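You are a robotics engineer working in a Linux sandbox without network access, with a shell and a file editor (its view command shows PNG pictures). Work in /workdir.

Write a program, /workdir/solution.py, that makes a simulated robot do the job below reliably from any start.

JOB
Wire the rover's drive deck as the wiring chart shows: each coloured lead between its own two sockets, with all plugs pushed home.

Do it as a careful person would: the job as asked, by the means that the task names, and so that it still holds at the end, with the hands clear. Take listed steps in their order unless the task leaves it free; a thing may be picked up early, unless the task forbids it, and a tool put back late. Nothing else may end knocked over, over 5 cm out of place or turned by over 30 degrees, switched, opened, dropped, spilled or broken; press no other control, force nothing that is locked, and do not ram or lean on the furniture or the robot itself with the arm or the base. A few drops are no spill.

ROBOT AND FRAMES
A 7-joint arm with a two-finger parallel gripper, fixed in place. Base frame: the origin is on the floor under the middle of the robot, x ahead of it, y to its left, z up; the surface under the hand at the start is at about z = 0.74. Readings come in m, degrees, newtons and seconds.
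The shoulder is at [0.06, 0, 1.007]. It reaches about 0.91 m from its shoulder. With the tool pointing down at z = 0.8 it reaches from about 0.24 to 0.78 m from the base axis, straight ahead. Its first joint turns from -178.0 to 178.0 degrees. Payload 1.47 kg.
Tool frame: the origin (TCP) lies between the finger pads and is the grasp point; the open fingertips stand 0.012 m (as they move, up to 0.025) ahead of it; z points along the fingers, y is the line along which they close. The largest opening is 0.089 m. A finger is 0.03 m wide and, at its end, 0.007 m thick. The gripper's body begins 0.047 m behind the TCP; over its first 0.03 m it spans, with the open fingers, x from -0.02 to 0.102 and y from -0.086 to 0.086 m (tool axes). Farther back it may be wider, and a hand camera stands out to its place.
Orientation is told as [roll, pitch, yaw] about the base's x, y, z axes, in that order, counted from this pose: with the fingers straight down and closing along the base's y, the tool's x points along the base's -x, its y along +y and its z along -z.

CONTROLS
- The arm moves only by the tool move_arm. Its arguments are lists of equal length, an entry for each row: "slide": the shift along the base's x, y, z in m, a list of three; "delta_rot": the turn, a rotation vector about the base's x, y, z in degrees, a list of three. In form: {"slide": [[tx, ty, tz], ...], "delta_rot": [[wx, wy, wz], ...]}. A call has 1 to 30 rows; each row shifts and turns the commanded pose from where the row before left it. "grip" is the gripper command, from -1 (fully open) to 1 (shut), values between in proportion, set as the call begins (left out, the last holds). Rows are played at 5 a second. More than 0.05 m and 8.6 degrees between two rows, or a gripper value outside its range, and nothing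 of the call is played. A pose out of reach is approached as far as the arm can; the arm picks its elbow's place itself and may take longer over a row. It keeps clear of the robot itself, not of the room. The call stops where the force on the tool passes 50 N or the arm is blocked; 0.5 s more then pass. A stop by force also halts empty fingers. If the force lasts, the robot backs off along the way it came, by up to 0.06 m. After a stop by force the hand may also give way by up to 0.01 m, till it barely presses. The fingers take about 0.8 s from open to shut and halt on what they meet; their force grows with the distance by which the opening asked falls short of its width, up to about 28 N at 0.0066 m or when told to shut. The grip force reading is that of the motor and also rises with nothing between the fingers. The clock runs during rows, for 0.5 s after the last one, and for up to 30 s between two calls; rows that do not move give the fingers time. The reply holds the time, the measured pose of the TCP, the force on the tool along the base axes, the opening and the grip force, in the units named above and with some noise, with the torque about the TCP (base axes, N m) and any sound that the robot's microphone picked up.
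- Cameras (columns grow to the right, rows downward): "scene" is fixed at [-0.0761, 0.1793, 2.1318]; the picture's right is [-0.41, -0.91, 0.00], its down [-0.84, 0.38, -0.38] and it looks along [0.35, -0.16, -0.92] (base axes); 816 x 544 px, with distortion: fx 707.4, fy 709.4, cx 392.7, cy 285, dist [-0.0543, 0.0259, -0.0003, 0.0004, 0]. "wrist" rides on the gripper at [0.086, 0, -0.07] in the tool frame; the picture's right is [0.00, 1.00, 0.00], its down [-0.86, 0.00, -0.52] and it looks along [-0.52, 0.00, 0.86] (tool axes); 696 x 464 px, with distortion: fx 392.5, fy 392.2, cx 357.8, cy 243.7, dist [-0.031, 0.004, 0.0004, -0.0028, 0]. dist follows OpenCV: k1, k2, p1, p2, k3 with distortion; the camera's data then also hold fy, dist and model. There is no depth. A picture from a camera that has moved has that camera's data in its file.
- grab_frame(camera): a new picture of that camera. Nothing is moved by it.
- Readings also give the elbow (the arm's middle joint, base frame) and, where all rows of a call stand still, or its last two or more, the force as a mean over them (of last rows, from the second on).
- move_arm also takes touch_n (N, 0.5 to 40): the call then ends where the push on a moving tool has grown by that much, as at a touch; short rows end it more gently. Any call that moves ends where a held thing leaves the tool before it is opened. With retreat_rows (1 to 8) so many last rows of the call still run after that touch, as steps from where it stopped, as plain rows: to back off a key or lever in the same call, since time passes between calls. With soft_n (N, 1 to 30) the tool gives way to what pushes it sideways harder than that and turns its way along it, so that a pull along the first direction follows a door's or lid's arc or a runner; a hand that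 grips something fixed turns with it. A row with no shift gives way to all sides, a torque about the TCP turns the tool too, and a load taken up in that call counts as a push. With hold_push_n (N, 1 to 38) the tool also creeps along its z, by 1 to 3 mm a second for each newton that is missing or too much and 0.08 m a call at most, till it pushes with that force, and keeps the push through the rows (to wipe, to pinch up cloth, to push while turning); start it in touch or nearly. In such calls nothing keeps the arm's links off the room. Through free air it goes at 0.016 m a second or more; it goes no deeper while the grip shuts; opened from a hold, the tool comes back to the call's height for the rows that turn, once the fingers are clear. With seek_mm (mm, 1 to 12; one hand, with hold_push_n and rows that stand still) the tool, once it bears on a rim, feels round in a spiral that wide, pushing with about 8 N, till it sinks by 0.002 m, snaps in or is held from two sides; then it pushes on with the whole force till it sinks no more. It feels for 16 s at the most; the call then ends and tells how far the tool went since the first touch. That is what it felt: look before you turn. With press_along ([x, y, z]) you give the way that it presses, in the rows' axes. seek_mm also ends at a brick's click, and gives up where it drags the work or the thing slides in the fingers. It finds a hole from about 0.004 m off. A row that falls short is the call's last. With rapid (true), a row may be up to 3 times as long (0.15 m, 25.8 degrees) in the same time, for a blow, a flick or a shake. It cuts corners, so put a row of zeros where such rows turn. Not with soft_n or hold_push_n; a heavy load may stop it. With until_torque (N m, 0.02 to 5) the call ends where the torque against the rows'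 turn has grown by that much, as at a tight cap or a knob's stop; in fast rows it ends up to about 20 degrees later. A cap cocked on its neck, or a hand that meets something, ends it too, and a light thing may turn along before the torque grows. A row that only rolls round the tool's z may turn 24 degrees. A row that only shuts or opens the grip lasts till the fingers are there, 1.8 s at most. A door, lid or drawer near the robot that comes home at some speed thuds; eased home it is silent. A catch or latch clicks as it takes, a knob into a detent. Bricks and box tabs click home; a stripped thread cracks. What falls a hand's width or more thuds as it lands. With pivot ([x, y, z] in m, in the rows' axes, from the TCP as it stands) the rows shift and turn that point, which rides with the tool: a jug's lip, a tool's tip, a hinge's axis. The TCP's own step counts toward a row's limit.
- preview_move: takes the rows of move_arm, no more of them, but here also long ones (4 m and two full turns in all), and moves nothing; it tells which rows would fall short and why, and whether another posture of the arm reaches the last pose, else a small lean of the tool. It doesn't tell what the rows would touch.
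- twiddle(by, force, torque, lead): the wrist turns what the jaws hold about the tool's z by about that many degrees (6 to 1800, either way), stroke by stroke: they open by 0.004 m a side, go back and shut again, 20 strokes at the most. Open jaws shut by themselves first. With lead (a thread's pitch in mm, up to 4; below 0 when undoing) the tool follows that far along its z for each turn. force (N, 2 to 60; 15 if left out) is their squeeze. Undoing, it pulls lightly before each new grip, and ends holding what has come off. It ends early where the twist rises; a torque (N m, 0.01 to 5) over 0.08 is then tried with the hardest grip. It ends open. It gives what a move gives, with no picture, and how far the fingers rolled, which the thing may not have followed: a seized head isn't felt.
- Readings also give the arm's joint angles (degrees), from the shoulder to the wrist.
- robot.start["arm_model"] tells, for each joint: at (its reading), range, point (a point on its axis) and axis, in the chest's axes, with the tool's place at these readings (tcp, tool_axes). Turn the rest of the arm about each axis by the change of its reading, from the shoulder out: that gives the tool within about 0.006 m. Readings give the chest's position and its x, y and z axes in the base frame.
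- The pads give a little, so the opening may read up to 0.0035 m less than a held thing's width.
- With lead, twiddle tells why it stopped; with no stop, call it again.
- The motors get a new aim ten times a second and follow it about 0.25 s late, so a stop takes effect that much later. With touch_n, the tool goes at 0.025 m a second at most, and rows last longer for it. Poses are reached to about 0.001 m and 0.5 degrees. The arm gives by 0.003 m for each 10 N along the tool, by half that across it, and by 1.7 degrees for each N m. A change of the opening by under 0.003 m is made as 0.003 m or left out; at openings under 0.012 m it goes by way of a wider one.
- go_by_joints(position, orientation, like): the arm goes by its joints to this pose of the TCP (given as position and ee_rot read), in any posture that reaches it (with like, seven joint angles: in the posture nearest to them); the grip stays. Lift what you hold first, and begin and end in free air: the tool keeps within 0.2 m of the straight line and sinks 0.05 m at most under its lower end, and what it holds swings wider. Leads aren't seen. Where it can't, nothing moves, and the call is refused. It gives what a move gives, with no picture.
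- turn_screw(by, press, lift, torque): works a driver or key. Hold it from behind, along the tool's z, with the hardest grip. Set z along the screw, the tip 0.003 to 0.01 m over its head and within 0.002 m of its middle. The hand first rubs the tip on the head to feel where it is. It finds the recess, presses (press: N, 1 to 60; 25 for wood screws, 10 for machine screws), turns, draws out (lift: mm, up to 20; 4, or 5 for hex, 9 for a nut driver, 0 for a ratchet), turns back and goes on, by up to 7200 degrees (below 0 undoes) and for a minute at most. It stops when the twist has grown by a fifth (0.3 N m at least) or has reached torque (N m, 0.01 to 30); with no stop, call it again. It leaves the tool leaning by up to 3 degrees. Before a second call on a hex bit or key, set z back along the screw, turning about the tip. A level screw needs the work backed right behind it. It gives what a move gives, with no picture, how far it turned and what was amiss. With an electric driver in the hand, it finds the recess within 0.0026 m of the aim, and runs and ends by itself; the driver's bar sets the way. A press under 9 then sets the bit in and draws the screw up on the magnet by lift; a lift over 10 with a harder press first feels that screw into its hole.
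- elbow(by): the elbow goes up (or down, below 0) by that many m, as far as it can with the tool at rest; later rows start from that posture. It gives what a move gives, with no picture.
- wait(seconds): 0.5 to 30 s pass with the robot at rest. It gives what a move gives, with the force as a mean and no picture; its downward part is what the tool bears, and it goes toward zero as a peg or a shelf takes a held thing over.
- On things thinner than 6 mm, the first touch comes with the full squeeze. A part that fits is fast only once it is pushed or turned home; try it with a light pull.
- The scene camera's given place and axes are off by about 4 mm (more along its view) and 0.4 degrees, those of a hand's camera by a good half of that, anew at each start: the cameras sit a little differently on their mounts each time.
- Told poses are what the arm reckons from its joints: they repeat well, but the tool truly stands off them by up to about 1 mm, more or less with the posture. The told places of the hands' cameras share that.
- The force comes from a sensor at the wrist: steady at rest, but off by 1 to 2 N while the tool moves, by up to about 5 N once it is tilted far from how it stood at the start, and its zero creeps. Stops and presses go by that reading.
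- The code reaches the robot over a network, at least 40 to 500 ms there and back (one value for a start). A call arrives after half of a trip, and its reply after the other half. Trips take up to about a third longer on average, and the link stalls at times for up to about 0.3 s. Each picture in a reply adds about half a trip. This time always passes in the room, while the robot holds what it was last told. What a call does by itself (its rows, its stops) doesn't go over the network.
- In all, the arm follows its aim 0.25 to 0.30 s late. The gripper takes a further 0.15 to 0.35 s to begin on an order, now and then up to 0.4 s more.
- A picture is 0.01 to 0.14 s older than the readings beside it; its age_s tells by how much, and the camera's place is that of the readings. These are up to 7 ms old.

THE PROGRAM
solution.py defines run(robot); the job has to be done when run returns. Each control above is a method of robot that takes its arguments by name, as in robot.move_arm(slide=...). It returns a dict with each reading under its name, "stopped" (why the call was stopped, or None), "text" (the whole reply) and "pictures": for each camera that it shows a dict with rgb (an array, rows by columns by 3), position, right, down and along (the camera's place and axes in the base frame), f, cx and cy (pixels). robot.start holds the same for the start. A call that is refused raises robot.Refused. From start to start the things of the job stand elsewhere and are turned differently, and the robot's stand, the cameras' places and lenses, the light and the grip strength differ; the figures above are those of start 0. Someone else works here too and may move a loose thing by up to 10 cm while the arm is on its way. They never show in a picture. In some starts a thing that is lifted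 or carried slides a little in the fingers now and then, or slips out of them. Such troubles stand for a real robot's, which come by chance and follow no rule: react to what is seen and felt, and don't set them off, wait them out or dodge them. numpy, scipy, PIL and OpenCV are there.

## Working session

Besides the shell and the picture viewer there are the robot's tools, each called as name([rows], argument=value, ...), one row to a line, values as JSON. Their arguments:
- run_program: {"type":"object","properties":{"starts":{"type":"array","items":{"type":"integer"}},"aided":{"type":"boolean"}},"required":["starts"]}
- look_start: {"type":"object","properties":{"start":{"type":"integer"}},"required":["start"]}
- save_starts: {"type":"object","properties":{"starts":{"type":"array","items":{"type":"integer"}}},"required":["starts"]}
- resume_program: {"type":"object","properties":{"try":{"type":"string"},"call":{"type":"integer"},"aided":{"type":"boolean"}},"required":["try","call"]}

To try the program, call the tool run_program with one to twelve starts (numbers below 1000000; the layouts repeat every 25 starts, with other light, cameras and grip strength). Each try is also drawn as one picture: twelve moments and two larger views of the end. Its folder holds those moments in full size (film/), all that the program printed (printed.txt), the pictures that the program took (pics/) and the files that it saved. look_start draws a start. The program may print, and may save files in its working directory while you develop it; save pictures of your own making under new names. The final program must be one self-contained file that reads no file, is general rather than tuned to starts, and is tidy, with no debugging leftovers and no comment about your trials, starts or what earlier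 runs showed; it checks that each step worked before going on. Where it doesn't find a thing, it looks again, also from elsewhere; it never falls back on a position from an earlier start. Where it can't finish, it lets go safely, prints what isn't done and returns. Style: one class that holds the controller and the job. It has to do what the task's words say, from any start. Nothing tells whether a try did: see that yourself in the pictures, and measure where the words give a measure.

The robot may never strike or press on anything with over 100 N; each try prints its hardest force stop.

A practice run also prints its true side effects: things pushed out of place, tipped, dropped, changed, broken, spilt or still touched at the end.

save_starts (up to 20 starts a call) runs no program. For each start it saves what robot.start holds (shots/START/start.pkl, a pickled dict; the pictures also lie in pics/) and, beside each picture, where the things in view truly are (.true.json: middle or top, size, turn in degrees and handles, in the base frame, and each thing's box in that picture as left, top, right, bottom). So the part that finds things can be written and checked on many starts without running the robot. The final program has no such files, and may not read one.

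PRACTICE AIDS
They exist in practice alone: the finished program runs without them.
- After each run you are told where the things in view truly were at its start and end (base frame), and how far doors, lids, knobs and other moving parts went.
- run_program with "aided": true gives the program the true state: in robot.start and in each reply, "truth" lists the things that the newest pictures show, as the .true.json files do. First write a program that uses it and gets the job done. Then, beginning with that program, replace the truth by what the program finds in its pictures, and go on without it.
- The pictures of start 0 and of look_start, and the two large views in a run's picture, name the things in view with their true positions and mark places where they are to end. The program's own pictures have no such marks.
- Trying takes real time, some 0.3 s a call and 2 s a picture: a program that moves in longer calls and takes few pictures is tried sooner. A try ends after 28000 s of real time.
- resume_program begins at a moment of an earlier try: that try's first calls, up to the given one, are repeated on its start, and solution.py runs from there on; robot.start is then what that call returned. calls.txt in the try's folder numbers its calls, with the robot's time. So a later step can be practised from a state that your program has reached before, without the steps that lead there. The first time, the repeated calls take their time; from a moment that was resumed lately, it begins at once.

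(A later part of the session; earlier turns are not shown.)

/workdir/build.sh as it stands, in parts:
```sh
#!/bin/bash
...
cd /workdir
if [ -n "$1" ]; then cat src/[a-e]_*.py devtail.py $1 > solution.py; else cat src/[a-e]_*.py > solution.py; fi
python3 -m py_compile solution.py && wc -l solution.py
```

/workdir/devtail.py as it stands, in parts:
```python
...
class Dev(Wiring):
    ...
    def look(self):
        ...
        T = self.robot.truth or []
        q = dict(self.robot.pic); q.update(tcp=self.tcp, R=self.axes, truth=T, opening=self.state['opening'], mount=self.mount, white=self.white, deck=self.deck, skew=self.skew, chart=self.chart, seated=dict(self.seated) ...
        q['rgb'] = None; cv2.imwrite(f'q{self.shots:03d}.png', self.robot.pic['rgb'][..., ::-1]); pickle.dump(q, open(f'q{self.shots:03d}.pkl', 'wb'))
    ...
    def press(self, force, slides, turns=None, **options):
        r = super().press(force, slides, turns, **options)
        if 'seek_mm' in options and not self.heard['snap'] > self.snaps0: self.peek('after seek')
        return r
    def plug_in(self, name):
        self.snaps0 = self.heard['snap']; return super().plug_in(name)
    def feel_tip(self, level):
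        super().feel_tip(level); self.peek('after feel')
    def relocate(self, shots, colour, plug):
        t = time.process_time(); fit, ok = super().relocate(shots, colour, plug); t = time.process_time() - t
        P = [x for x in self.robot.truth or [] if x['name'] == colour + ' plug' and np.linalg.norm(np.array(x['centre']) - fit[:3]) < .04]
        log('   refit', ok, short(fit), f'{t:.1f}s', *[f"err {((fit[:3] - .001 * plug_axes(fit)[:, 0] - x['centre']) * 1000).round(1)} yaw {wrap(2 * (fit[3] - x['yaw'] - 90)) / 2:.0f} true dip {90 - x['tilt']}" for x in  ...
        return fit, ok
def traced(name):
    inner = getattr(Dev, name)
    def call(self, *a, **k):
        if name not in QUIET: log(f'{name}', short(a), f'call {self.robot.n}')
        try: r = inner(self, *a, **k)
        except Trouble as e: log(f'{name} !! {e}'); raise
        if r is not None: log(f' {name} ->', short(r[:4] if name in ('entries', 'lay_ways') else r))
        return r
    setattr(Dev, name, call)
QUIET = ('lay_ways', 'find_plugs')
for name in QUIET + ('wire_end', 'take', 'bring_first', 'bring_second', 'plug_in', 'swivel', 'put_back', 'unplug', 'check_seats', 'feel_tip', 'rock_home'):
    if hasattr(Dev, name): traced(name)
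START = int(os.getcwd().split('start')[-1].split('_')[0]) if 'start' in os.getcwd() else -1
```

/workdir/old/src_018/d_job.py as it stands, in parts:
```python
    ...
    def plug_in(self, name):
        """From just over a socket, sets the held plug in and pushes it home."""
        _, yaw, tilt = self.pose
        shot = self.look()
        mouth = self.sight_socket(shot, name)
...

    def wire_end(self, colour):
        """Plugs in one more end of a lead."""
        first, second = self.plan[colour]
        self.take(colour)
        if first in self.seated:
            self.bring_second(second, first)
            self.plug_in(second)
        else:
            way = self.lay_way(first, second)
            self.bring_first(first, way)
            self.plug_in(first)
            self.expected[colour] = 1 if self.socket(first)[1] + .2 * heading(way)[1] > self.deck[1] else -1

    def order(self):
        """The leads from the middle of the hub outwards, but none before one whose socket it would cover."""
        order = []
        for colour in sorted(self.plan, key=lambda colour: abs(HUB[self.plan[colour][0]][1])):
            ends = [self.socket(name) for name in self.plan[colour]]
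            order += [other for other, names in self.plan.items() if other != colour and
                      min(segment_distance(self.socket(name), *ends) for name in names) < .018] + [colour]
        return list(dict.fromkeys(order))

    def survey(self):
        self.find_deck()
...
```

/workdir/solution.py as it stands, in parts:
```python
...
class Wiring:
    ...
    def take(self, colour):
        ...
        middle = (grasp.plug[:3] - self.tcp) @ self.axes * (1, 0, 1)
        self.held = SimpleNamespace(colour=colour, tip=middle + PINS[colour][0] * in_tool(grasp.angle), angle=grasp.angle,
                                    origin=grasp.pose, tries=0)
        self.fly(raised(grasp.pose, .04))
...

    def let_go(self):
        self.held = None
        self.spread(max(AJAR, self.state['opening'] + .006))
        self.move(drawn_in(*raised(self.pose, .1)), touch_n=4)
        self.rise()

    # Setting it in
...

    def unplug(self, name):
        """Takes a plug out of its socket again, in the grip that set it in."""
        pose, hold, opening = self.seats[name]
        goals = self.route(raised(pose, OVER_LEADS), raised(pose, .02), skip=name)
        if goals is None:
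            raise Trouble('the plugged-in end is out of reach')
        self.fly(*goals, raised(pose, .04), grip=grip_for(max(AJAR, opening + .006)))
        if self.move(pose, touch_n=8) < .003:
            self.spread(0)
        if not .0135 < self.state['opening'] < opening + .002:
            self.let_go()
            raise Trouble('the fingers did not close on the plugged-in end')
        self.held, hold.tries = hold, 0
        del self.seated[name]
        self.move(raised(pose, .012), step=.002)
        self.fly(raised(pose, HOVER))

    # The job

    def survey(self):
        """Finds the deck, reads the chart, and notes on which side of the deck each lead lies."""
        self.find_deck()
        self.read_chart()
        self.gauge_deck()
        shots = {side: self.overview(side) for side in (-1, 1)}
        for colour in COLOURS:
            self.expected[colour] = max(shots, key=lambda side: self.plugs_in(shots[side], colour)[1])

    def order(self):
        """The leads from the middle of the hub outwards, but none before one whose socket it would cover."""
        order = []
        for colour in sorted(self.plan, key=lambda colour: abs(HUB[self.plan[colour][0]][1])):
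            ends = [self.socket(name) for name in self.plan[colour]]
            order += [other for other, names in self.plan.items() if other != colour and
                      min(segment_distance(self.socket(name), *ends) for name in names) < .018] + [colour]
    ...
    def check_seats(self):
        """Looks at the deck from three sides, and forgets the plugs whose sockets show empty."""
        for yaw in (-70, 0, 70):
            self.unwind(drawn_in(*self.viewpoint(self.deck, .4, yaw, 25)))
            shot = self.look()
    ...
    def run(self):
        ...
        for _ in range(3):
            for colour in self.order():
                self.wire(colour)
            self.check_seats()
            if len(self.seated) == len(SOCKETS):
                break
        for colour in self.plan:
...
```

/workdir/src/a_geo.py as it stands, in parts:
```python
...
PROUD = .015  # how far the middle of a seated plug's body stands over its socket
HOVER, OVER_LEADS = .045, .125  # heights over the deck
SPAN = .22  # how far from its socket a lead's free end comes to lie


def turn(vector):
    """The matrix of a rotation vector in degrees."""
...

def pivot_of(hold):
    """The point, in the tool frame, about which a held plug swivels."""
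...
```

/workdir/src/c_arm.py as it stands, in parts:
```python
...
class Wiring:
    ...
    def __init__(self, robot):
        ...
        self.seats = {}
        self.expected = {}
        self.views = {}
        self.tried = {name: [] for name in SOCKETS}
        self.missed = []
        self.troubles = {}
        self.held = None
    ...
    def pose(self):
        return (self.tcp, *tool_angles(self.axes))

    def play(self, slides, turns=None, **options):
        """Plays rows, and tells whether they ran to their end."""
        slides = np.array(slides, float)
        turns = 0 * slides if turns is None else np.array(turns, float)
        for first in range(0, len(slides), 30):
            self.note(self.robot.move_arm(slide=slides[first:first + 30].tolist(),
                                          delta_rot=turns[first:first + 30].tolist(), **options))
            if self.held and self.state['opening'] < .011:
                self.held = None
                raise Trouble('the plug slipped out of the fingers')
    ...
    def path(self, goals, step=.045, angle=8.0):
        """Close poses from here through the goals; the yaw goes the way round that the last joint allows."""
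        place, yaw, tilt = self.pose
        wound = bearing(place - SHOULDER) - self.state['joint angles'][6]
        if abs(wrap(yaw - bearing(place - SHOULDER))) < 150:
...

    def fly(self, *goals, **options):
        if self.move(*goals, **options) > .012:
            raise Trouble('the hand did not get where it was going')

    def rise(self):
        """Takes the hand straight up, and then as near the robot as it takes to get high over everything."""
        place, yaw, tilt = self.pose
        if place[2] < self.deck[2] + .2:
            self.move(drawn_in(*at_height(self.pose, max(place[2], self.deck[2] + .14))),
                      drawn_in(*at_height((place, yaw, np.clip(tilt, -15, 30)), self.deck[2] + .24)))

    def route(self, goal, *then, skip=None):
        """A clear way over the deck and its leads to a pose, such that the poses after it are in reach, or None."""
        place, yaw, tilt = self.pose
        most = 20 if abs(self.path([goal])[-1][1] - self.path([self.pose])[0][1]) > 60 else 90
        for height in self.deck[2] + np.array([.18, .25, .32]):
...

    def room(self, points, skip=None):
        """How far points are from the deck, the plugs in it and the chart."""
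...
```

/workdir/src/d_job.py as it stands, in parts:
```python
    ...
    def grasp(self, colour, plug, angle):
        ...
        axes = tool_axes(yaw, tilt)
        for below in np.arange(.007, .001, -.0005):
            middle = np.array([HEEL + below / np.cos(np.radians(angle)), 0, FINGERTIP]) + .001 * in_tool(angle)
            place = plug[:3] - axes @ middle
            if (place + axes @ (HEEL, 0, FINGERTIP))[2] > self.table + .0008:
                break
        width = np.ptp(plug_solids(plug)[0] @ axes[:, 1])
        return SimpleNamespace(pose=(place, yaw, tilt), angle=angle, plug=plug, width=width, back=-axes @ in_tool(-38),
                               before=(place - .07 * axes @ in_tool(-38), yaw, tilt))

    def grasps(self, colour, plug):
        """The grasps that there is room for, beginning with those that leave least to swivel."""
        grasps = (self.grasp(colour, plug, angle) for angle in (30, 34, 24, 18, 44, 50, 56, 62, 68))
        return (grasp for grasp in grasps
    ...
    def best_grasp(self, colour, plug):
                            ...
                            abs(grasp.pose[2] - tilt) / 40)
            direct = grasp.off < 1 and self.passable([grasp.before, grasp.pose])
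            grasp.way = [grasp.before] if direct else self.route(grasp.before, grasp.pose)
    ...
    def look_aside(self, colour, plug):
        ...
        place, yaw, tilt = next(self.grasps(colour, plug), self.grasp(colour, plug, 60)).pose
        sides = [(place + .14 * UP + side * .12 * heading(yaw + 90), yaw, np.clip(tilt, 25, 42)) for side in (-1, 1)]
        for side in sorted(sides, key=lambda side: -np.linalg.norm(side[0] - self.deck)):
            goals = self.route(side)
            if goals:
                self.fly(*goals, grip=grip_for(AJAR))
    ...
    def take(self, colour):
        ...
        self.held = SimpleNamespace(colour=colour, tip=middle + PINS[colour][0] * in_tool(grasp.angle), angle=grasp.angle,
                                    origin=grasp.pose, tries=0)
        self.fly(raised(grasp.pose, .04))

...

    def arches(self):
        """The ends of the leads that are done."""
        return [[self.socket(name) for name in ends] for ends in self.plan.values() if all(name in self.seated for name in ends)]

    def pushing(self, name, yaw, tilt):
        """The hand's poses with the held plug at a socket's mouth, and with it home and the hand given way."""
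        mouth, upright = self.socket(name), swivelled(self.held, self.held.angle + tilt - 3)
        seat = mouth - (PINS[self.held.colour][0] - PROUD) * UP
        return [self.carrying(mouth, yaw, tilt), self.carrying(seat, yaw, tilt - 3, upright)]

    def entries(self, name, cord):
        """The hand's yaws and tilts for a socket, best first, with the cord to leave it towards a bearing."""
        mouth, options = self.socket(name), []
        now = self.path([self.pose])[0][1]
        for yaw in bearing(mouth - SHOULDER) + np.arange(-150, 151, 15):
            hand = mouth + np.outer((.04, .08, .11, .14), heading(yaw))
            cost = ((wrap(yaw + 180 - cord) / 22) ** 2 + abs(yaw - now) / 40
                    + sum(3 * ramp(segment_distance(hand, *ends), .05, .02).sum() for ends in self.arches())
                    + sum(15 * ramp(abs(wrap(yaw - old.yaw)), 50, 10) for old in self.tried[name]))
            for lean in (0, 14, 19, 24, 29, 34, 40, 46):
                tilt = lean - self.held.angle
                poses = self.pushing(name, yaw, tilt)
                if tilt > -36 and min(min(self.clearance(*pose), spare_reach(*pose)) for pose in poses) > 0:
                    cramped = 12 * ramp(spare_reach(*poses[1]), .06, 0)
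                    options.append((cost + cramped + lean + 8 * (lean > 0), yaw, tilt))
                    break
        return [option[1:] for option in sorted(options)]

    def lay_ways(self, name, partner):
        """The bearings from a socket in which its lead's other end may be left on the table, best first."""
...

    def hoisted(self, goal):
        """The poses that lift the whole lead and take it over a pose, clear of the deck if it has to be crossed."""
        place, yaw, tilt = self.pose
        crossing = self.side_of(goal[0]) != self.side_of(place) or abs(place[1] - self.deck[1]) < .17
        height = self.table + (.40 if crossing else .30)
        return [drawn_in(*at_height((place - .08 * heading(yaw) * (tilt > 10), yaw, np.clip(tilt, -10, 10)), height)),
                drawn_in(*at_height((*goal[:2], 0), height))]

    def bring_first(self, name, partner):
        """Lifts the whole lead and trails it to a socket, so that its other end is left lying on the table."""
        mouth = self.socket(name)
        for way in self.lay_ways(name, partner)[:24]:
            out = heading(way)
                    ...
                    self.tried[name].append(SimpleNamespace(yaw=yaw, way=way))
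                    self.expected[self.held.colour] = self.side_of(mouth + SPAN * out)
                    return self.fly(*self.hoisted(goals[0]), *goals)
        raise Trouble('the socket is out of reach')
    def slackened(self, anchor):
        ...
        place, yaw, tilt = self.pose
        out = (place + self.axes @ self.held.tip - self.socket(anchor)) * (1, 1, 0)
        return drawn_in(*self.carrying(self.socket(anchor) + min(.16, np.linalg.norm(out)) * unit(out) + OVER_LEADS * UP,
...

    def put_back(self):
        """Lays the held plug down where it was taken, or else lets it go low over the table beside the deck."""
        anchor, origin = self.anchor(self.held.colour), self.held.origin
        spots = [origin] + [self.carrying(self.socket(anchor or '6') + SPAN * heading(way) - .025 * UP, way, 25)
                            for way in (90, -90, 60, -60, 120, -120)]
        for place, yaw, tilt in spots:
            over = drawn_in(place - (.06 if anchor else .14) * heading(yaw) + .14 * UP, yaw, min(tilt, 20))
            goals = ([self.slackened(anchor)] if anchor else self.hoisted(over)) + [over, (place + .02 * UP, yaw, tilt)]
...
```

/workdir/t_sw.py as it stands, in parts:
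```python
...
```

```bash
cd /workdir && cp -r src old/src_020 && python3 - <<'E'
import re
def sub(f, a, b):
    s = open(f).read(); assert s.count(a) == 1, (f, a, s.count(a)); open(f, 'w').write(s.replace(a, b))
def meth(f, name, new):
    s = open(f).read()
    m = re.search(r'\n    def %s\(self.*?(?=\n\n    def |\n\n    # |\n\n    @|\n\n\ndef |\n*\Z)' % name, s, re.S); assert m, name
    open(f, 'w').write(s[:m.start()] + '\n' + new.strip('\n') + s[m.end():])
open('ed.py','w').write('''import re
def sub(f, a, b):
    f = 'src/' + f if '/' not in f and not f.startswith('dev') else f
    s = open(f).read(); assert s.count(a) == 1, (f, a, s.count(a)); open(f, 'w').write(s.replace(a, b))
def meth(f, name, new):
    f = 'src/' + f
    s = open(f).read()
    m = re.search(r'\\n    def %s\\(self.*?(?=\\n\\n    def |\\n\\n    # |\\n\\n    @|\\n\\n\\ndef |\\n*\\Z)' % name, s, re.S); assert m, name
    open(f, 'w').write(s[:m.start()] + '\\n' + new.strip('\\n') + s[m.end():])
A, B, C, D, E = 'a_geo.py', 'b_see.py', 'c_arm.py', 'd_job.py', 'e_run.py'
''')
E
python3 - <<'E'
import sys; sys.path.insert(0,'/workdir')
from ed import *
sub(A, "SPAN = .22  # how far from its socket a lead's free end comes to lie\n",
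"""SPAN = .22  # how far from its socket a lead's free end comes to lie
SLANT = 4  # the lean with which a pin is set in, since the push tips the hand the other way
STEEPEST = 68  # the largest angle between pin and fingers with which a plug can be set in
""")
sub(A, '''def pivot_of(hold):''', '''def fan(name):
    """The bearing on the deck in which the cord from a socket leaves room for those beside it."""
    x, y = SOCKETS[name]
    return np.sign(y) * (90 - np.sign(x) * (10 if abs(y) > .05 else 22))


def pivot_of(hold):''')
sub(C, "        self.expected = {}\n", "        self.expected = {}\n        self.laid = {}\n        self.misses = dict.fromkeys(COLOURS, 0)\n        self.pops = 0\n")
sub(C, '''        return (self.tcp, *tool_angles(self.axes))
''', '''        return (self.tcp, *tool_angles(self.axes))

    @property
    def tip(self):
        return self.tcp + self.axes @ self.held.tip

    @property
    def clicks(self):
        """How many more plugs were heard to go in than to come out."""
        return self.heard['snap'] - self.heard['pop']
''')
meth(C, 'fly', '''
    def fly(self, *goals, **options):
        if self.move(*goals, **options) > .012:
            self.play([STILL] * 8, soft_n=3)
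            raise Trouble('the hand did not get where it was going')

    def disentangle(self):
        """Takes the hand gently up out of the arched cords, and slips it aside where one has caught on it."""
        for aside, far in ((180, .04), (180, .04), (90, .04), (-90, .08), (0, .06), (180, .08)):
            if self.move(drawn_in(*at_height(self.pose, self.deck[2] + OVER_ARCHES)), touch_n=4) < .005:
                return
            place, yaw, tilt = raised(self.pose, -.015 * (self.tcp[2] > self.deck[2] + .07))
            self.move((place, yaw, tilt), drawn_in(place + far * heading(yaw + aside), yaw, tilt), touch_n=4)
        self.move(drawn_in(*at_height(self.pose, self.deck[2] + .24)), step=.005)
''')
meth(C, 'rise', '''
    def rise(self):
        """Takes the hand straight up, and then as near the robot as it takes to get high over everything."""
        if self.arches() and self.tcp[2] < self.deck[2] + OVER_ARCHES - .01 and self.beside_plate(self.tcp) < .06:
            self.disentangle()
        place, yaw, tilt = self.pose
        if place[2] < self.deck[2] + .2:
            self.move(drawn_in(*at_height(self.pose, max(place[2], self.deck[2] + .14))),
                      drawn_in(*at_height((place, yaw, np.clip(tilt, -15, 30)), self.deck[2] + .24)))
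''')
sub(A, "HOVER, OVER_LEADS = .045, .125  # heights over the deck", "HOVER, OVER_LEADS, OVER_ARCHES = .045, .125, .16  # heights over the deck")
sub(C, '''    def room(self, points, skip=None):''', '''    def beside_plate(self, point):
        """How far a point lies outside the deck's outline."""
        return box_distance(((point - self.deck) @ turn([0, 0, self.skew]))[:2], np.negative(PLATE[:2]), PLATE[:2])

    def arches(self):
        """The ends of the leads that are done."""
        return [[self.socket(name) for name in ends] for ends in self.plan.values() if all(name in self.seated for name in ends)]

    def room(self, points, skip=None):''')
sub(D, '''    def arches(self):
        """The ends of the leads that are done."""
        return [[self.socket(name) for name in ends] for ends in self.plan.values() if all(name in self.seated for name in ends)]

''', '')
sub(D, '''        for below in np.arange(.007, .001, -.0005):
            middle = np.array([HEEL + below / np.cos(np.radians(angle)), 0, FINGERTIP]) + .001 * in_tool(angle)
            place = plug[:3] - axes @ middle
            if (place + axes @ (HEEL, 0, FINGERTIP))[2] > self.table + .0008:
                break
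        width = np.ptp(plug_solids(plug)[0] @ axes[:, 1])
        return SimpleNamespace(pose=(place, yaw, tilt), angle=angle, plug=plug, width=width, back=-axes @ in_tool(-38),
                               before=(place - .07 * axes @ in_tool(-38), yaw, tilt))
''', '''        sine, _, cosine = in_tool(angle)
        for below in np.arange(.007, .001, -.0005):
            along = min(below / cosine, -HEEL)
            middle = np.array([HEEL + along, 0, FINGERTIP - (below - along * cosine) / sine]) + .001 * in_tool(angle)
            place = plug[:3] - axes @ middle
            ends = place + corners((HEEL, -HEEL), (-.016, .016), (FINGERTIP,)) @ axes.T
            if min(ends[:, 2].min() - self.table, self.room(ends).min()) > .0008:
                break
        width = np.ptp(plug_solids(plug)[0] @ axes[:, 1])
        back = -axes @ in_tool(-38 if self.beside_plate(plug[:3]) > .02 else -np.clip(tilt, 0, 38))
        return SimpleNamespace(pose=(place, yaw, tilt), angle=angle, plug=plug, width=width, back=back,
                               before=(place + .07 * back, yaw, tilt))
''')
sub(D, "(30, 34, 24, 18, 44, 50, 56, 62, 68))", "(30, 34, 24, 18, 44, 50, 56, 62, STEEPEST, 78, 89))")
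sub(D, '''            direct = grasp.off < 1 and self''', '''            direct = grasp.off < (1 if self.beside_plate(plug[:3]) > .02 else .3) and self''')
sub(D, '''        sides = [(place + .14 * UP + side * .12 * heading(yaw + 90), yaw, np.clip(tilt, 25, 42)) for side in (-1, 1)]
        for side in sorted(sides, key=lambda side: -np.linalg.norm(side[0] - self.deck)):
            goals = self.route(side)
''', '''        sides = [(place + .14 * UP + side * .12 * heading(yaw + 90), yaw, np.clip(tilt, 25, 42)) for side in (-1, 1)]
        for side in sorted(sides, key=lambda side: -np.linalg.norm(side[0] - self.deck)):
            goals = self.route(side if self.beside_plate(side[0]) > .01 else at_height(side, self.deck[2] + .18))
''')
sub(D, '''origin=grasp.pose, tries=0)
        self.fly(raised(grasp.pose, .04))''', '''origin=grasp.pose if self.beside_plate(place) > .01 else None, tries=0)
        self.fly(raised(grasp.pose, .04))''')
sub(D, "swivelled(self.held, self.held.angle + tilt - 3)", "swivelled(self.held, self.held.angle + tilt - SLANT)")
sub(D, "self.carrying(seat, yaw, tilt - 3, upright)]", "self.carrying(seat, yaw, tilt - SLANT, upright)]")
meth(D, 'entries', '''
    def entries(self, name, cord):
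        """The hand's yaws and tilts for a socket, best first, with the cord to leave it towards a bearing."""
        mouth, options = self.socket(name), []
        now, trailing = self.path([self.pose])[0][1], not self.anchor(self.held.colour)
        for yaw in bearing(mouth - SHOULDER) + np.arange(-150, 151, 15):
            hand, twist = mouth + np.outer((.04, .08, .11, .14), heading(yaw)), abs(wrap(yaw + 180 - cord))
            cost = ((twist / 22) ** 2 + 25 * trailing * ramp(twist, 50, 80) + abs(yaw - now) / 40
                    + sum(8 * ramp(segment_distance(hand, *ends), .07, .02).sum() for ends in self.arches())
                    + sum(15 * ramp(abs(wrap(yaw - old.yaw)), 50, 10) for old in self.tried[name]))
            for lean in (SLANT, 14, 19, 24, 29, 34, 40, 46):
                tilt = lean - self.held.angle
                poses = self.pushing(name, yaw, tilt)
                if tilt > -36 and min(min(self.clearance(*pose), spare_reach(*pose)) for pose in poses) > 0:
                    cramped = 12 * ramp(spare_reach(*poses[1]), .06, 0)
                    options.append((cost + cramped + lean + 4 * (lean > SLANT), yaw, tilt))
                    break
        return [option[1:] for option in sorted(options)]
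''')
meth(D, 'lay_ways', '''
    def lay_ways(self, name):
        """The bearings from a socket in which its lead's other end may be left on the table, best first."""
        mouth, colour = self.socket(name), self.held.colour
        others = [end for other, end in self.laid.items() if other != colour and len(self.open_ends(other)) == 1]

        def cost(angle):
            way = heading(angle)
            end = (mouth + SPAN * way) * (1, 1, 0) + self.table * UP
            line = mouth + np.arange(.03, .19, .01)[:, None] * way + .035 * UP
            grasp = self.grasp(colour, np.array([*end[:2], self.table + .016, angle, 30, 0]), 30)
            return (20 * (1 - bare(self.views[self.side_of(end)], level_grid(end, .03, .03, .005), colour))
                    + 1000 * max(0, .04 - self.beside_plate(end)) + 1000 * max(0, .05 - self.room(end[None] + .02 * UP)[0])
                    + 1000 * max(0, .01 - min(self.clearance(*grasp.pose) + .009, spare_reach(*grasp.pose)))
                    + sum(30 * ramp(np.linalg.norm((end - other)[:2]), .08, .02) for other in others)
                    + sum(2 * ramp(segment_distance(line, *ends), .03, .01).sum() for ends in self.arches())
                    + sum(8 * ramp(abs(wrap(angle - old.way)), 15, 3) for old in self.tried[name])
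                    + abs(angle - self.skew - fan(name)) / 2)

        return sorted(self.skew + np.sign(fan(name)) * np.arange(54, 127, 4), key=cost)
''')
meth(D, 'hoisted', '''
    def hoisted(self, goal):
        """The poses that lift the whole lead clear of the deck and the other leads, and take it over a pose."""
        place, yaw, tilt = self.pose
        height = self.table + .40
        return [drawn_in(*at_height((place - .04 * heading(yaw) * (tilt > 10), yaw, np.clip(tilt, -10, 10)), height)),
                drawn_in(*at_height((*goal[:2], 0), height))]
''')
sub(D, "def bring_first(self, name, partner):", "def bring_first(self, name):")
sub(D, "for way in self.lay_ways(name, partner)[:24]:", "for way in self.lay_ways(name):")
sub(D, '''                    self.expected[self.held.colour] = self.side_of(mouth + SPAN * out)
''', '''                    self.leave_at(mouth + SPAN * out)
''')
sub(D, '''    def bring_first(self, name):''', '''    def leave_at(self, place):
        """Notes where the held lead's free end is to be looked for."""
        self.laid[self.held.colour], self.expected[self.held.colour] = place, self.side_of(place)

    def bring_first(self, name):''')
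sub(D, "out = (place + self.axes @ self.held.tip - self.socket(anchor)) * (1, 1, 0)", "out = (self.tip - self.socket(anchor)) * (1, 1, 0)")
sub(D, '''        place, yaw, tilt = self.pose
        out = (self.tip''', '''        _, yaw, tilt = self.pose
        out = (self.tip''')
meth(D, 'put_back', '''
    def put_back(self):
        """Lays the held plug down on the table beside the deck, so that it can be taken afresh."""
        anchor, tilt = self.anchor(self.held.colour), min(45, 75 - self.held.angle)
        if anchor:
            spots = [(self.socket(anchor) + (SPAN + .02) * heading(way), way) for way in self.lay_ways(anchor)[:8]]
        else:
            spots = [(self.deck + (x, side * y, 0), yaw) for y in (.38, .32) for x, yaw in ((.1, 0), (-.1, 180 * side_of))
                     for side in (1, -1)]
        self.let_go()
''')
E
grep -n "def put_back" -A12 src/d_job.py | head -5
```

```text
258:    def put_back(self):
259-        """Lays the held plug down on the table beside the deck, so that it can be taken afresh."""
260-        anchor, tilt = self.anchor(self.held.colour), min(45, 75 - self.held.angle)
261-        if anchor:
262-            spots = [(self.socket(anchor) + (SPAN + .02) * heading(way), way) for way in self.lay_ways(anchor)[:8]]
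```

```bash
cd /workdir && python3 - <<'E'
from ed import *
meth(D, 'put_back', '''
    def put_back(self):
        """Lays the held plug down on the table beside the deck, so that it can be taken afresh."""
        anchor, tilt = self.anchor(self.held.colour), min(50, 75 - self.held.angle)
        if anchor:
            spots = [(self.socket(anchor) + (SPAN + .015) * heading(way), way) for way in self.lay_ways(anchor)]
        else:
            spots = [(self.deck + (.13, side * y, 0), 0) for y in (.42, .37, .32, .27) for side in (1, -1)]
            spots.sort(key=lambda spot: -bare(self.views[self.side_of(spot[0])],
                                              level_grid(spot[0] - (.13, 0, DECK_HEIGHT), .16, .03, .005)))
        for spot, yaw in spots:
            down = self.carrying(np.array([*spot[:2], self.table + .003]), yaw, tilt)
            over = drawn_in(down[0] - (.08 if anchor else .18) * heading(yaw) + .17 * UP, yaw, min(tilt, 20))
            goals = ([self.slackened(anchor)] if anchor else self.hoisted(over)) + [over, raised(down, .03)]
            if self.clearance(*raised(down, .004)) > 0 and self.passable(goals):
                self.leave_at(spot)
                self.fly(*goals)
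                self.move(down, touch_n=5)
                break
        self.let_go()
''')
sub(D, '''angle=grasp.angle,
                                    origin=grasp.pose if self.beside_plate(place) > .01 else None, tries=0)''', '''angle=grasp.angle, tries=0)''')
meth(D, 'let_go', '''
    def let_go(self):
        self.held = None
        self.spread(max(AJAR, self.state['opening'] + .006))
        self.rise()
''')
meth(D, 'swivel', '''
    def swivel(self, lean, yaw, mouth):
        """With the pin's tip in the mouth, eases the fingers and moves them on till the plug stands upright."""
        ahead, pivot = heading(yaw), pivot_of(self.held)
        self.press(13, [STILL] * 2 + [.001 * ahead] * 5)
        if self.tip[2] > mouth[2] - .001:
            self.press(13, [STILL] * 3, seek_mm=6)
        self.press(13, [STILL] * 5, grip=grip_for(self.state['opening'] - .003))
        goal = (self.tcp + self.axes @ pivot) @ ahead + travel_for(lean)
        for _ in range(3):
            left = goal - (self.tcp + self.axes @ pivot) @ ahead
            if left < .0012:
                break
            left += max(-.003, (7 + self.force @ ahead) / 2000)
            count = int(left / .002) + 1
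            self.press(13, [ahead * left / count] * count + [STILL] * 2)
        left = goal - (self.tcp + self.axes @ pivot) @ ahead
        self.held = swivelled(self.held, lean - np.degrees(left / LEVER[0]))
        self.press(10, [STILL] * 5, grip=grip_for(0), soft_n=1)
''')
meth(D, 'rock_home', '''
    def rock_home(self, yaw, clicks):
        """Pushes hard with the plug leaning a little to one side and the other, until it snaps."""
        for lean in (2, SLANT, 10, -5):
            change = lean - self.held.angle - self.pose[2]
            if abs(change) > 4.5:
                count = int(abs(change) / 2.5) + 1
                self.press(14, [STILL] * count, [-heading(yaw + 90) * change / count] * count,
                           pivot=(self.tip - self.tcp).tolist())
            if self.clicks <= clicks:
                self.press(35, [STILL] * 7, soft_n=1)
            if self.clicks > clicks:
                return

    def stir(self, mouth, yaw, tilt):
        """Draws the pin out and takes it round the mouth, to shove away a cord that lies under the plug."""
        self.press(2, [STILL] * 4, soft_n=1)
        self.fly(raised(self.pose, mouth[2] + .004 - self.tip[2]), step=.005)
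        self.move(*(self.carrying(mouth + .002 * UP + min(.012, .004 + angle / 12000) * heading(yaw + angle), yaw, tilt)
                    for angle in range(0, 451, 45)), touch_n=10)
''')
meth(D, 'feel_tip', '''
    def feel_tip(self, level):
        """With the pin's tip pressed on a block's top, tells from the force and the moment how the plug sits in the fingers."""
        pressed, axes, depth = self.wrench(), self.axes, level - self.tcp[2]
        self.move(raised(self.pose, .018))
        fx, fy, fz, mx, my, _ = pressed - self.wrench()
        tip = np.array([(depth * fx - my) / max(fz, 1), (mx + depth * fy) / max(fz, 1), depth]) @ axes
        if fz < 12 or np.linalg.norm(tip - self.held.tip) > .025 or abs(tip[1]) > .006:
            raise Trouble('something other than the pin bears on the deck')
        old, new = self.held.tip - pivot_of(self.held), tip - pivot_of(self.held)
        self.held.angle += np.degrees(np.arctan2(new[0], new[2]) - np.arctan2(old[0], old[2]))
        self.held.tip = tip * (1, .5, 1)

    def sunk(self, mouth):
        return self.tip[2] < mouth[2] - .0035 and np.linalg.norm((self.tip - mouth)[:2]) < .011

    def set_in(self, mouth, yaw, planned):
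        """One go at feeling the held plug into a socket and pushing it home; tells whether it snapped."""
        lean = self.held.angle + planned if self.held.angle + planned > SLANT + 5 else SLANT
        tilt = lean - self.held.angle
        short = (.002 - .0025 * np.sin(np.radians(lean))) * (lean > SLANT)
        landing = self.carrying(mouth + .003 * UP - short * heading(yaw), yaw, tilt)
        self.fly(raised(landing, .015))
        if self.move(landing, touch_n=6) > .012:
            raise Trouble('something is in the way of the plug')
        clicks = self.clicks
        if lean > SLANT:
            self.swivel(lean, yaw, mouth)
        if self.clicks <= clicks and not self.sunk(mouth):
            self.press(28, [STILL] * 3, seek_mm=6, soft_n=1)
        if self.clicks <= clicks and not self.sunk(mouth):
            self.press(24, [STILL] * 6)
        if self.clicks <= clicks and self.sunk(mouth):
            self.rock_home(yaw, clicks)
        if self.clicks > clicks:
            return True
        if self.sunk(mouth):
            self.stir(mouth, yaw, SLANT - self.held.angle if lean == SLANT else tilt)
        else:
            self.feel_tip(mouth[2])
        return False
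''')
meth(D, 'plug_in', '''
    def plug_in(self, name):
        """From just over a socket, sets the held plug in and lets go of it."""
        _, yaw, planned = self.pose
        mouth = self.sight_socket(name)
        try:
            if not any(self.set_in(mouth, yaw, planned) for _ in range(2)):
                raise Trouble('the plug did not go home')
        except Trouble:
            self.move(raised(self.pose, HOVER), step=.015)
            self.rise()
            raise
        self.press(2, [STILL] * 4, soft_n=1)
        self.seated[name], self.seats[name] = self.held.colour, self.pose[1] + 45 * (self.state['opening'] > .019)
        self.let_go()
''')
meth(D, 'unplug', '''
    def unplug(self, name):
        """Takes a plug out of its socket again."""
        colour, middle = self.seated[name], np.array([-.004, 0, FINGERTIP - .004])
        seat = self.socket(name) - (PINS[colour][0] - PROUD) * UP
        for twist, angle in itertools.product((0, 180, 90, -90), (12, 0, 24)):
            hold = SimpleNamespace(colour=colour, tip=middle + PINS[colour][0] * in_tool(angle), angle=angle, tries=0)
            pose = self.carrying(seat, self.seats[name] + twist, -angle, hold)
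            goals = self.clearance(*pose, name) > 0 and self.route(raised(pose, OVER_LEADS), pose, skip=name)
            if goals:
                break
        else:
            raise Trouble('the plugged-in end is out of reach')
        self.fly(*goals, raised(pose, .04), grip=grip_for(AJAR + .004))
        if self.move(pose, touch_n=12) < .004:
            self.spread(0)
        if not .0135 < self.state['opening'] < .0235:
            self.seats[name] += 90
            self.let_go()
            raise Trouble('the fingers did not close on the plugged-in end')
        self.held, self.pops = hold, self.pops + 1
        del self.seated[name]
        self.move(raised(pose, .012), step=.002)
        if self.move(raised(pose, OVER_LEADS), touch_n=6) > .01:
            raise Trouble('the lead is caught')
''')
meth(E, 'order', '''
    def order(self):
        """The leads from the ends of the hub inwards, so that no cord comes to lie over an empty socket of the hub."""
        return sorted(self.plan, key=lambda colour: (abs(HUB[self.plan[colour][0]][1]) < .05,
                                                     -abs(OUTER[self.plan[colour][1]][1])))
''')
meth(E, 'wire_end', '''
    def wire_end(self, colour):
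        """Plugs in one more end of a lead; if its free end can't be had, the other comes out and is set in afresh."""
        if self.held and self.held.tries >= 2:
            self.put_back()
        if not self.held:
            self.misses[colour] += 1
            if self.misses[colour] % 3 == 0 and self.anchor(colour):
                self.unplug(self.anchor(colour))
            else:
                self.take(colour)
            if self.held.angle > STEEPEST:
                self.put_back()
                self.take(colour)
            self.misses[colour] = 0
        self.held.tries += 1
        name, anchor = self.open_ends(colour)[0], self.anchor(colour)
        if anchor:
            self.bring_second(name, anchor)
        else:
            self.bring_first(name)
        self.plug_in(name)
''')
meth(E, 'wire', '''
    def wire(self, colour, left):
        """Plugs in a lead until only so many ends are left, trying again in other ways where something goes wrong."""
        setbacks = 0
        while len(self.open_ends(colour)) > left and setbacks < 6:
            try:
                self.wire_end(colour)
            except (Trouble, self.robot.Refused) as trouble:
                self.troubles[colour] = trouble
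                setbacks += 1
        self.free_hand()
        if self.heard['pop'] > self.pops:
            self.check_seats()
''')
sub(E, '''        for yaw in (-70, 0, 70):
''', '''        self.pops = self.heard['pop']
        for yaw in (-70, 0, 70):
''')
sub(E, '''            for colour in self.order():
                self.wire(colour)
''', '''            for colour in self.order():
                self.wire(colour, left=1)
            for colour in reversed(self.order()):
                self.wire(colour, left=0)
''')
sub('devtail.py', "seats={n: (a, vars(b), c) for n, (a, b, c) in self.seats.items()}", "seats=dict(self.seats), laid=dict(self.laid), expected=dict(self.expected)")
sub('devtail.py', "'feel_tip', 'rock_home'):", "'feel_tip', 'rock_home', 'stir', 'disentangle', 'set_in'):")
sub('devtail.py', "        self.snaps0 = self.heard['snap']; return super().plug_in(name)\n", "        self.snaps0 = self.heard['snap']; return super().plug_in(name)\n    def stir(self, *a):\n        self.peek('before stir'); super().stir(*a)\n")
sub('devtail.py', "        if 'seek_mm' in options and not self.heard['snap'] > self.snaps0: self.peek('after seek')\n", "")
E
sed -i "s/(put_back|unplug|feel_tip|check_seats)/(put_back|unplug|feel_tip|check_seats|stir|rock_home)/" sumup.py
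./build.sh m1.py; grep -n "self.misses\|self.pops" solution.py | head -20
```

```text
1354 solution.py
493:        self.misses = dict.fromkeys(COLOURS, 0)
494:        self.pops = 0
1175:        self.held, self.pops = hold, self.pops + 1
1205:            self.misses[colour] += 1
1206:            if self.misses[colour] % 3 == 0 and self.anchor(colour):
1213:            self.misses[colour] = 0
1232:        if self.heard['pop'] > self.pops:
1244:        self.pops = self.heard['pop']
```

```bash
cd /workdir && python3 - <<'E'
from ed import *
sub(D, '''
    def sunk(self, mouth):
        return self.tip[2] < mouth[2] - .0035 and np.linalg.norm((self.tip - mouth)[:2]) < .011
''', '')
meth(D, 'set_in', '''
    def set_in(self, mouth, yaw, planned):
        """One go at feeling the held plug into a socket and pushing it home; tells whether it snapped."""
        lean = self.held.angle + planned if self.held.angle + planned > SLANT + 5 else SLANT
        short = (.002 - .0025 * np.sin(np.radians(lean))) * (lean > SLANT)
        landing = self.carrying(mouth + .003 * UP - short * heading(yaw), yaw, lean - self.held.angle)
        self.fly(raised(landing, .015))
        if self.move(landing, touch_n=6) > .012:
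            raise Trouble('something is in the way of the plug')
        clicks, inside = self.clicks, False
        if lean > SLANT:
            self.swivel(lean, yaw, mouth)
            inside = self.tip[2] < mouth[2] - .0035
        if self.clicks <= clicks and not inside:
            self.press(28, [STILL] * 3, seek_mm=6, soft_n=1)
            inside = 'sank' in str(self.state['stopped'])
        if self.clicks <= clicks and not inside:
            self.press(24, [STILL] * 6)
            inside = self.tip[2] < mouth[2] - .0055
        if self.clicks <= clicks and np.linalg.norm((self.tip - mouth)[:2]) > .012:
            raise Trouble('the pin slid away from the socket')
        if self.clicks <= clicks and inside:
            self.rock_home(yaw, clicks)
        if self.clicks > clicks:
            return True
        if inside:
            self.stir(mouth, yaw)
        else:
            self.feel_tip(mouth[2])
        return False
''')
meth(D, 'stir', '''
    def stir(self, mouth, yaw):
        """Draws the pin out and takes it round the mouth, to shove away a cord that lies under the plug."""
        self.press(2, [STILL] * 4, soft_n=1)
        self.fly(raised(self.pose, mouth[2] + .004 - self.tip[2]), step=.005)
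        ring = [mouth + .002 * UP + min(.012, .004 + angle / 12000) * heading(yaw + angle) for angle in range(0, 451, 45)]
        self.move(*(self.carrying(point, yaw, SLANT - self.held.angle) for point in ring), touch_n=10)
''')
sub(D, '''            self.move(raised(self.pose, HOVER), step=.015)
            self.rise()
''', '''            self.move(raised(self.pose, HOVER), step=.015)
            self.disentangle()
''')
sub(D, '''        if self.move(raised(pose, OVER_LEADS), touch_n=6) > .01:
            raise Trouble('the lead is caught')
''', '''        self.fly(raised(pose, HOVER))
        self.disentangle()
''')
sub(D, '''self.state['opening'] + .006))
        self.rise()''', '''self.state['opening'] + .006))
        self.move(raised(self.pose, .035), step=.02)
        self.rise()''')
E
./build.sh m1.py; cat dev3.py; python3 -m pyflakes solution.py 2>/dev/null | head
```

```text
1356 solution.py
import pickle,glob,time,os,sys,numpy as np
np.set_printoptions(precision=4,suppress=True,linewidth=180)
exec(compile(''.join(open(f).read() for f in sorted(glob.glob('/workdir/src/[a-e]_*.py'))),'src','exec'))
class FakeRobot:
    def grab_frame(s,camera): return {'pictures':{'wrist':s.q},'text':''}
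def load(f):
    "returns a Wiring in the state of that picture, the shot and the record"
    q=pickle.load(open(f,'rb'))
    if q['rgb'] is None: q['rgb']=cv2.imread(f[:-4]+'.png')[...,::-1].copy()
    r=FakeRobot(); r.q=q
    r.start=dict(position=q['tcp'],ee_rot=Rotation.from_matrix(q['R']@tool_axes(180,0).T).as_euler('xyz',degrees=True),force=[0,0,0],moment=[0,0,0],text='',opening=q.get('opening',.016))
    r.start['joint angles']=[0]*7
    w=Wiring(r)
    if 'deck' in q:
        w.mount,w.white,w.deck,w.skew,w.chart,w.seated=[q[k] for k in('mount','white','deck','skew','chart','seated')]; w.found_deck=w.white is not None
        w.held=SimpleNamespace(**q['held']) if q['held'] else None
    return w,w.look(),q
def true_plug(q,colour,near,r=.06):
    P=[x for x in q['truth'] or [] if x['name']==colour+' plug' and np.linalg.norm(np.array(x['centre'])-near)<r]
    return min(P,key=lambda x:np.linalg.norm(np.array(x['centre'])-near)) if P else None
```

```bash
cd /workdir && cat > t_plan.py <<'E'
from dev3 import *
PLAN={'red': ('1', 'BATTERY'), 'orange': ('6', 'RR'), 'yellow': ('2', 'LM'), 'green': ('5', 'LR'), 'blue': ('3', 'RF'), 'purple': ('7', 'RM'), 'pink': ('8', 'RADIO'), 'white': ('4', 'LF')}
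for run in sys.argv[1:]:
    w,s,q=load(f'runs/{run}/q009.pkl'); w.plan=PLAN; w.views={1:s,-1:load(f'runs/{run}/q008.pkl')[1]}
    print(run,w.deck,w.skew,w.chart)
    def hold(c,a=30): return SimpleNamespace(colour=c,tip=np.array([-.0065,0,.0255])+PINS[c][0]*in_tool(a),angle=a,tries=0)
    ways={}
    for c in w.order():
        w.held=hold(c); n=PLAN[c][0]; t=time.time(); way=ways[c]=w.lay_ways(n)[0]
        w.axes=tool_axes(way+180,30); w.tcp=w.socket(n)+.15*UP; w.state['joint angles'][6]=wrap(bearing(w.tcp-SHOULDER)-way-180)
        e=w.entries(n,way); w.leave_at(w.socket(n)+SPAN*heading(way))
        print(' ',c,n,f'way {way:.0f}',(w.laid[c]-w.deck)[:2].round(3),[f'{wrap(y+180-way):.0f}/{t_+30:.0f}' for y,t_ in e[:4]],f'{time.time()-t:.1f}s'); w.seated[n]=c
    for c in w.order()[::-1]:
        w.held=hold(c); a,n=PLAN[c]; cord=bearing(w.socket(a)-w.socket(n))
        p=np.array([*w.laid[c][:2],w.table+.009,ways[c],0,0]); g=next(w.grasps(c,p),None); p2=p+(0,0,.007,0,30,0); g2=next(w.grasps(c,p2),None)
        w.axes=tool_axes(ways[c],30); w.tcp=w.laid[c]; w.state['joint angles'][6]=wrap(bearing(w.tcp-SHOULDER)-ways[c])
        e=w.entries(n,cord); print(' ',c,n,'grasp',g and g.angle,g2 and g2.angle,[f'{y:.0f}({wrap(y+180-cord):.0f})/{t_+30:.0f}' for y,t_ in e[:4]]); w.seated[n]=c
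E
python3 t_plan.py 020_start0 020_start5 020_start7
```

```text
020_start0 [ 0.3943 -0.0515  0.7721] -0.08863652359796495 [ 0.595  -0.1307  0.7396 -0.5019]
  red 1 way 78 [0.066 0.28 ] ['-1/4', '14/4', '-16/4', '29/4'] 0.0s
  pink 8 way -98 [-0.051 -0.294] ['31/4', '-44/4', '46/4', '1/14'] 0.0s
  white 4 way -82 [ 0.05  -0.294] ['-43/4', '2/14', '-13/14', '-58/4'] 0.0s
  green 5 way 98 [-0.05   0.282] ['-51/4', '-6/14', '-21/14', '-36/14'] 0.1s
  blue 3 way -66 [ 0.109 -0.231] ['-22/4', '-37/4', '23/4', '-52/4'] 0.0s
  orange 6 way 110 [-0.095  0.224] ['34/4', '-56/4', '4/14', '-11/14'] 0.0s
  yellow 2 way 70 [0.096 0.224] ['30/4', '15/14', '45/14', '60/19'] 0.1s
  purple 7 way -114 [-0.11 -0.23] ['25/14', '40/19', '55/14', '-50/24'] 0.1s
  purple RM grasp 44 30 ['-119(76)/4', '-104(91)/4', '-134(61)/4', '91(-74)/4']
  yellow LM grasp 44 30 ['-39(-15)/4', '-54(-30)/4', '-69(-45)/4', '36(60)/4']
  orange RR grasp 44 30 ['101(-29)/4', '116(-14)/4', '86(-44)/4', '71(-59)/4']
  blue RF grasp 44 30 ['-140(-0)/4', '-125(15)/4', '-110(30)/4', '-155(-15)/4']
  green LR grasp 44 30 ['36(19)/4', '51(34)/4', '66(49)/4', '81(64)/4']
  white LF grasp 44 30 ['-37(-4)/4', '-52(-19)/4', '-67(-34)/4', '-82(-49)/4']
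  pink RADIO grasp 44 30 ['-76(-7)/4', '-61(8)/4', '-91(-22)/4', '-46(23)/4']
  red BATTERY grasp 44 30 ['92(-4)/4', '77(-19)/4', '107(11)/4', '122(26)/4']
020_start5 [0.496  0.0009 0.7719] 0.10296758954492455 [ 0.7344  0.0141  0.7394 -1.3879]
  red 1 way 82 [0.05  0.282] ['1/4', '-14/4', '16/4', '-29/4'] 0.0s
  pink 8 way -98 [-0.05  -0.294] ['28/4', '43/4', '-47/4', '-2/14'] 0.0s
  white 4 way -78 [ 0.066 -0.292] ['-52/4', '-7/14', '-22/14', '-37/14'] 0.0s
  green 5 way 98 [-0.051  0.282] ['-44/4', '1/14', '-14/14', '-59/4'] 0.1s
  blue 3 way -66 [ 0.11 -0.23] ['-28/4', '32/4', '-43/4', '2/14'] 0.0s
  orange 6 way 110 [-0.096  0.224] ['27/4', '42/4', '-48/4', '-3/14'] 0.0s
  yellow 2 way 70 [0.095 0.224] ['22/4', '37/4', '52/19', '67/19'] 0.1s
  purple 7 way -114 [-0.109 -0.231] ['20/14', '35/14', '50/14', '-55/14'] 0.1s
  purple RM grasp 44 30 ['-137(58)/4', '133(-32)/4', '118(-47)/4', '-122(73)/4']
  yellow LM grasp 44 30 ['-46(-23)/4', '-31(-8)/4', '-61(-38)/4', '-16(7)/4']
  orange RR grasp 44 30 ['121(-9)/4', '136(6)/4', '106(-24)/4', '151(21)/4']
  blue RF grasp 44 30 ['-139(0)/4', '-124(15)/4', '-154(-15)/4', '-109(30)/4']
  green LR grasp 44 30 ['56(38)/4', '41(23)/4', '71(53)/4', '26(8)/4']
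  white LF grasp 44 30 ['-58(-25)/4', '-73(-40)/4', '-43(-10)/4', '-88(-55)/4']
  pink RADIO grasp 44 30 ['-79(-10)/4', '-64(5)/4', '-94(-25)/4', '-49(20)/4']
  red BATTERY grasp 44 30 ['94(-2)/4', '79(-17)/4', '109(13)/4', '64(-32)/4']
020_start7 [ 0.5445 -0.0504  0.7724] -0.17522230430604396 [ 0.778  -0.0276  0.7399 -9.9212]
  red 1 way 82 [0.051 0.282] ['-5/4', '10/4', '-20/4', '25/4'] 0.0s
  pink 8 way -98 [-0.052 -0.294] ['23/4', '-37/4', '38/4', '-52/4'] 0.0s
  white 4 way -82 [ 0.05  -0.295] ['-37/4', '-52/4', '-7/14', '-22/14'] 0.0s
  green 5 way 98 [-0.05   0.283] ['-51/4', '-6/14', '-21/14', '-36/14'] 0.1s
  blue 3 way -66 [ 0.109 -0.231] ['27/4', '-33/4', '-48/4', '-3/14'] 0.0s
  orange 6 way 110 [-0.095  0.225] ['36/4', '-54/4', '6/14', '-9/14'] 0.0s
  yellow 2 way 70 [0.096 0.224] ['16/4', '31/4', '46/14', '61/19'] 0.1s
  purple 7 way -114 [-0.11 -0.23] ['14/14', '29/14', '44/14', '-61/14'] 0.1s
  purple RM grasp 44 30 ['-159(36)/4', '-144(51)/4', '141(-24)/4', '126(-39)/4']
  yellow LM grasp 44 30 ['-66(-43)/4', '-81(-58)/4', '-51(-28)/4', '-96(-73)/4']
  orange RR grasp 44 30 ['127(-3)/4', '112(-18)/4', '142(12)/4', '97(-33)/4']
  blue RF grasp 44 30 ['-128(11)/4', '-143(-4)/4', '-113(26)/4', '-158(-19)/4']
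  green LR grasp 34 30 ['65(47)/4', '80(62)/4', '50(32)/4', '95(77)/4']
  white LF grasp 44 30 ['-92(-58)/4', '-77(-43)/4', '-107(-73)/4', '-122(-88)/4']
  pink RADIO grasp 44 30 ['-83(-13)/4', '-68(2)/4', '-98(-28)/4', '-113(-43)/4']
  red BATTERY grasp 44 30 ['87(-9)/4', '102(6)/4', '72(-24)/4', '117(21)/4']
```

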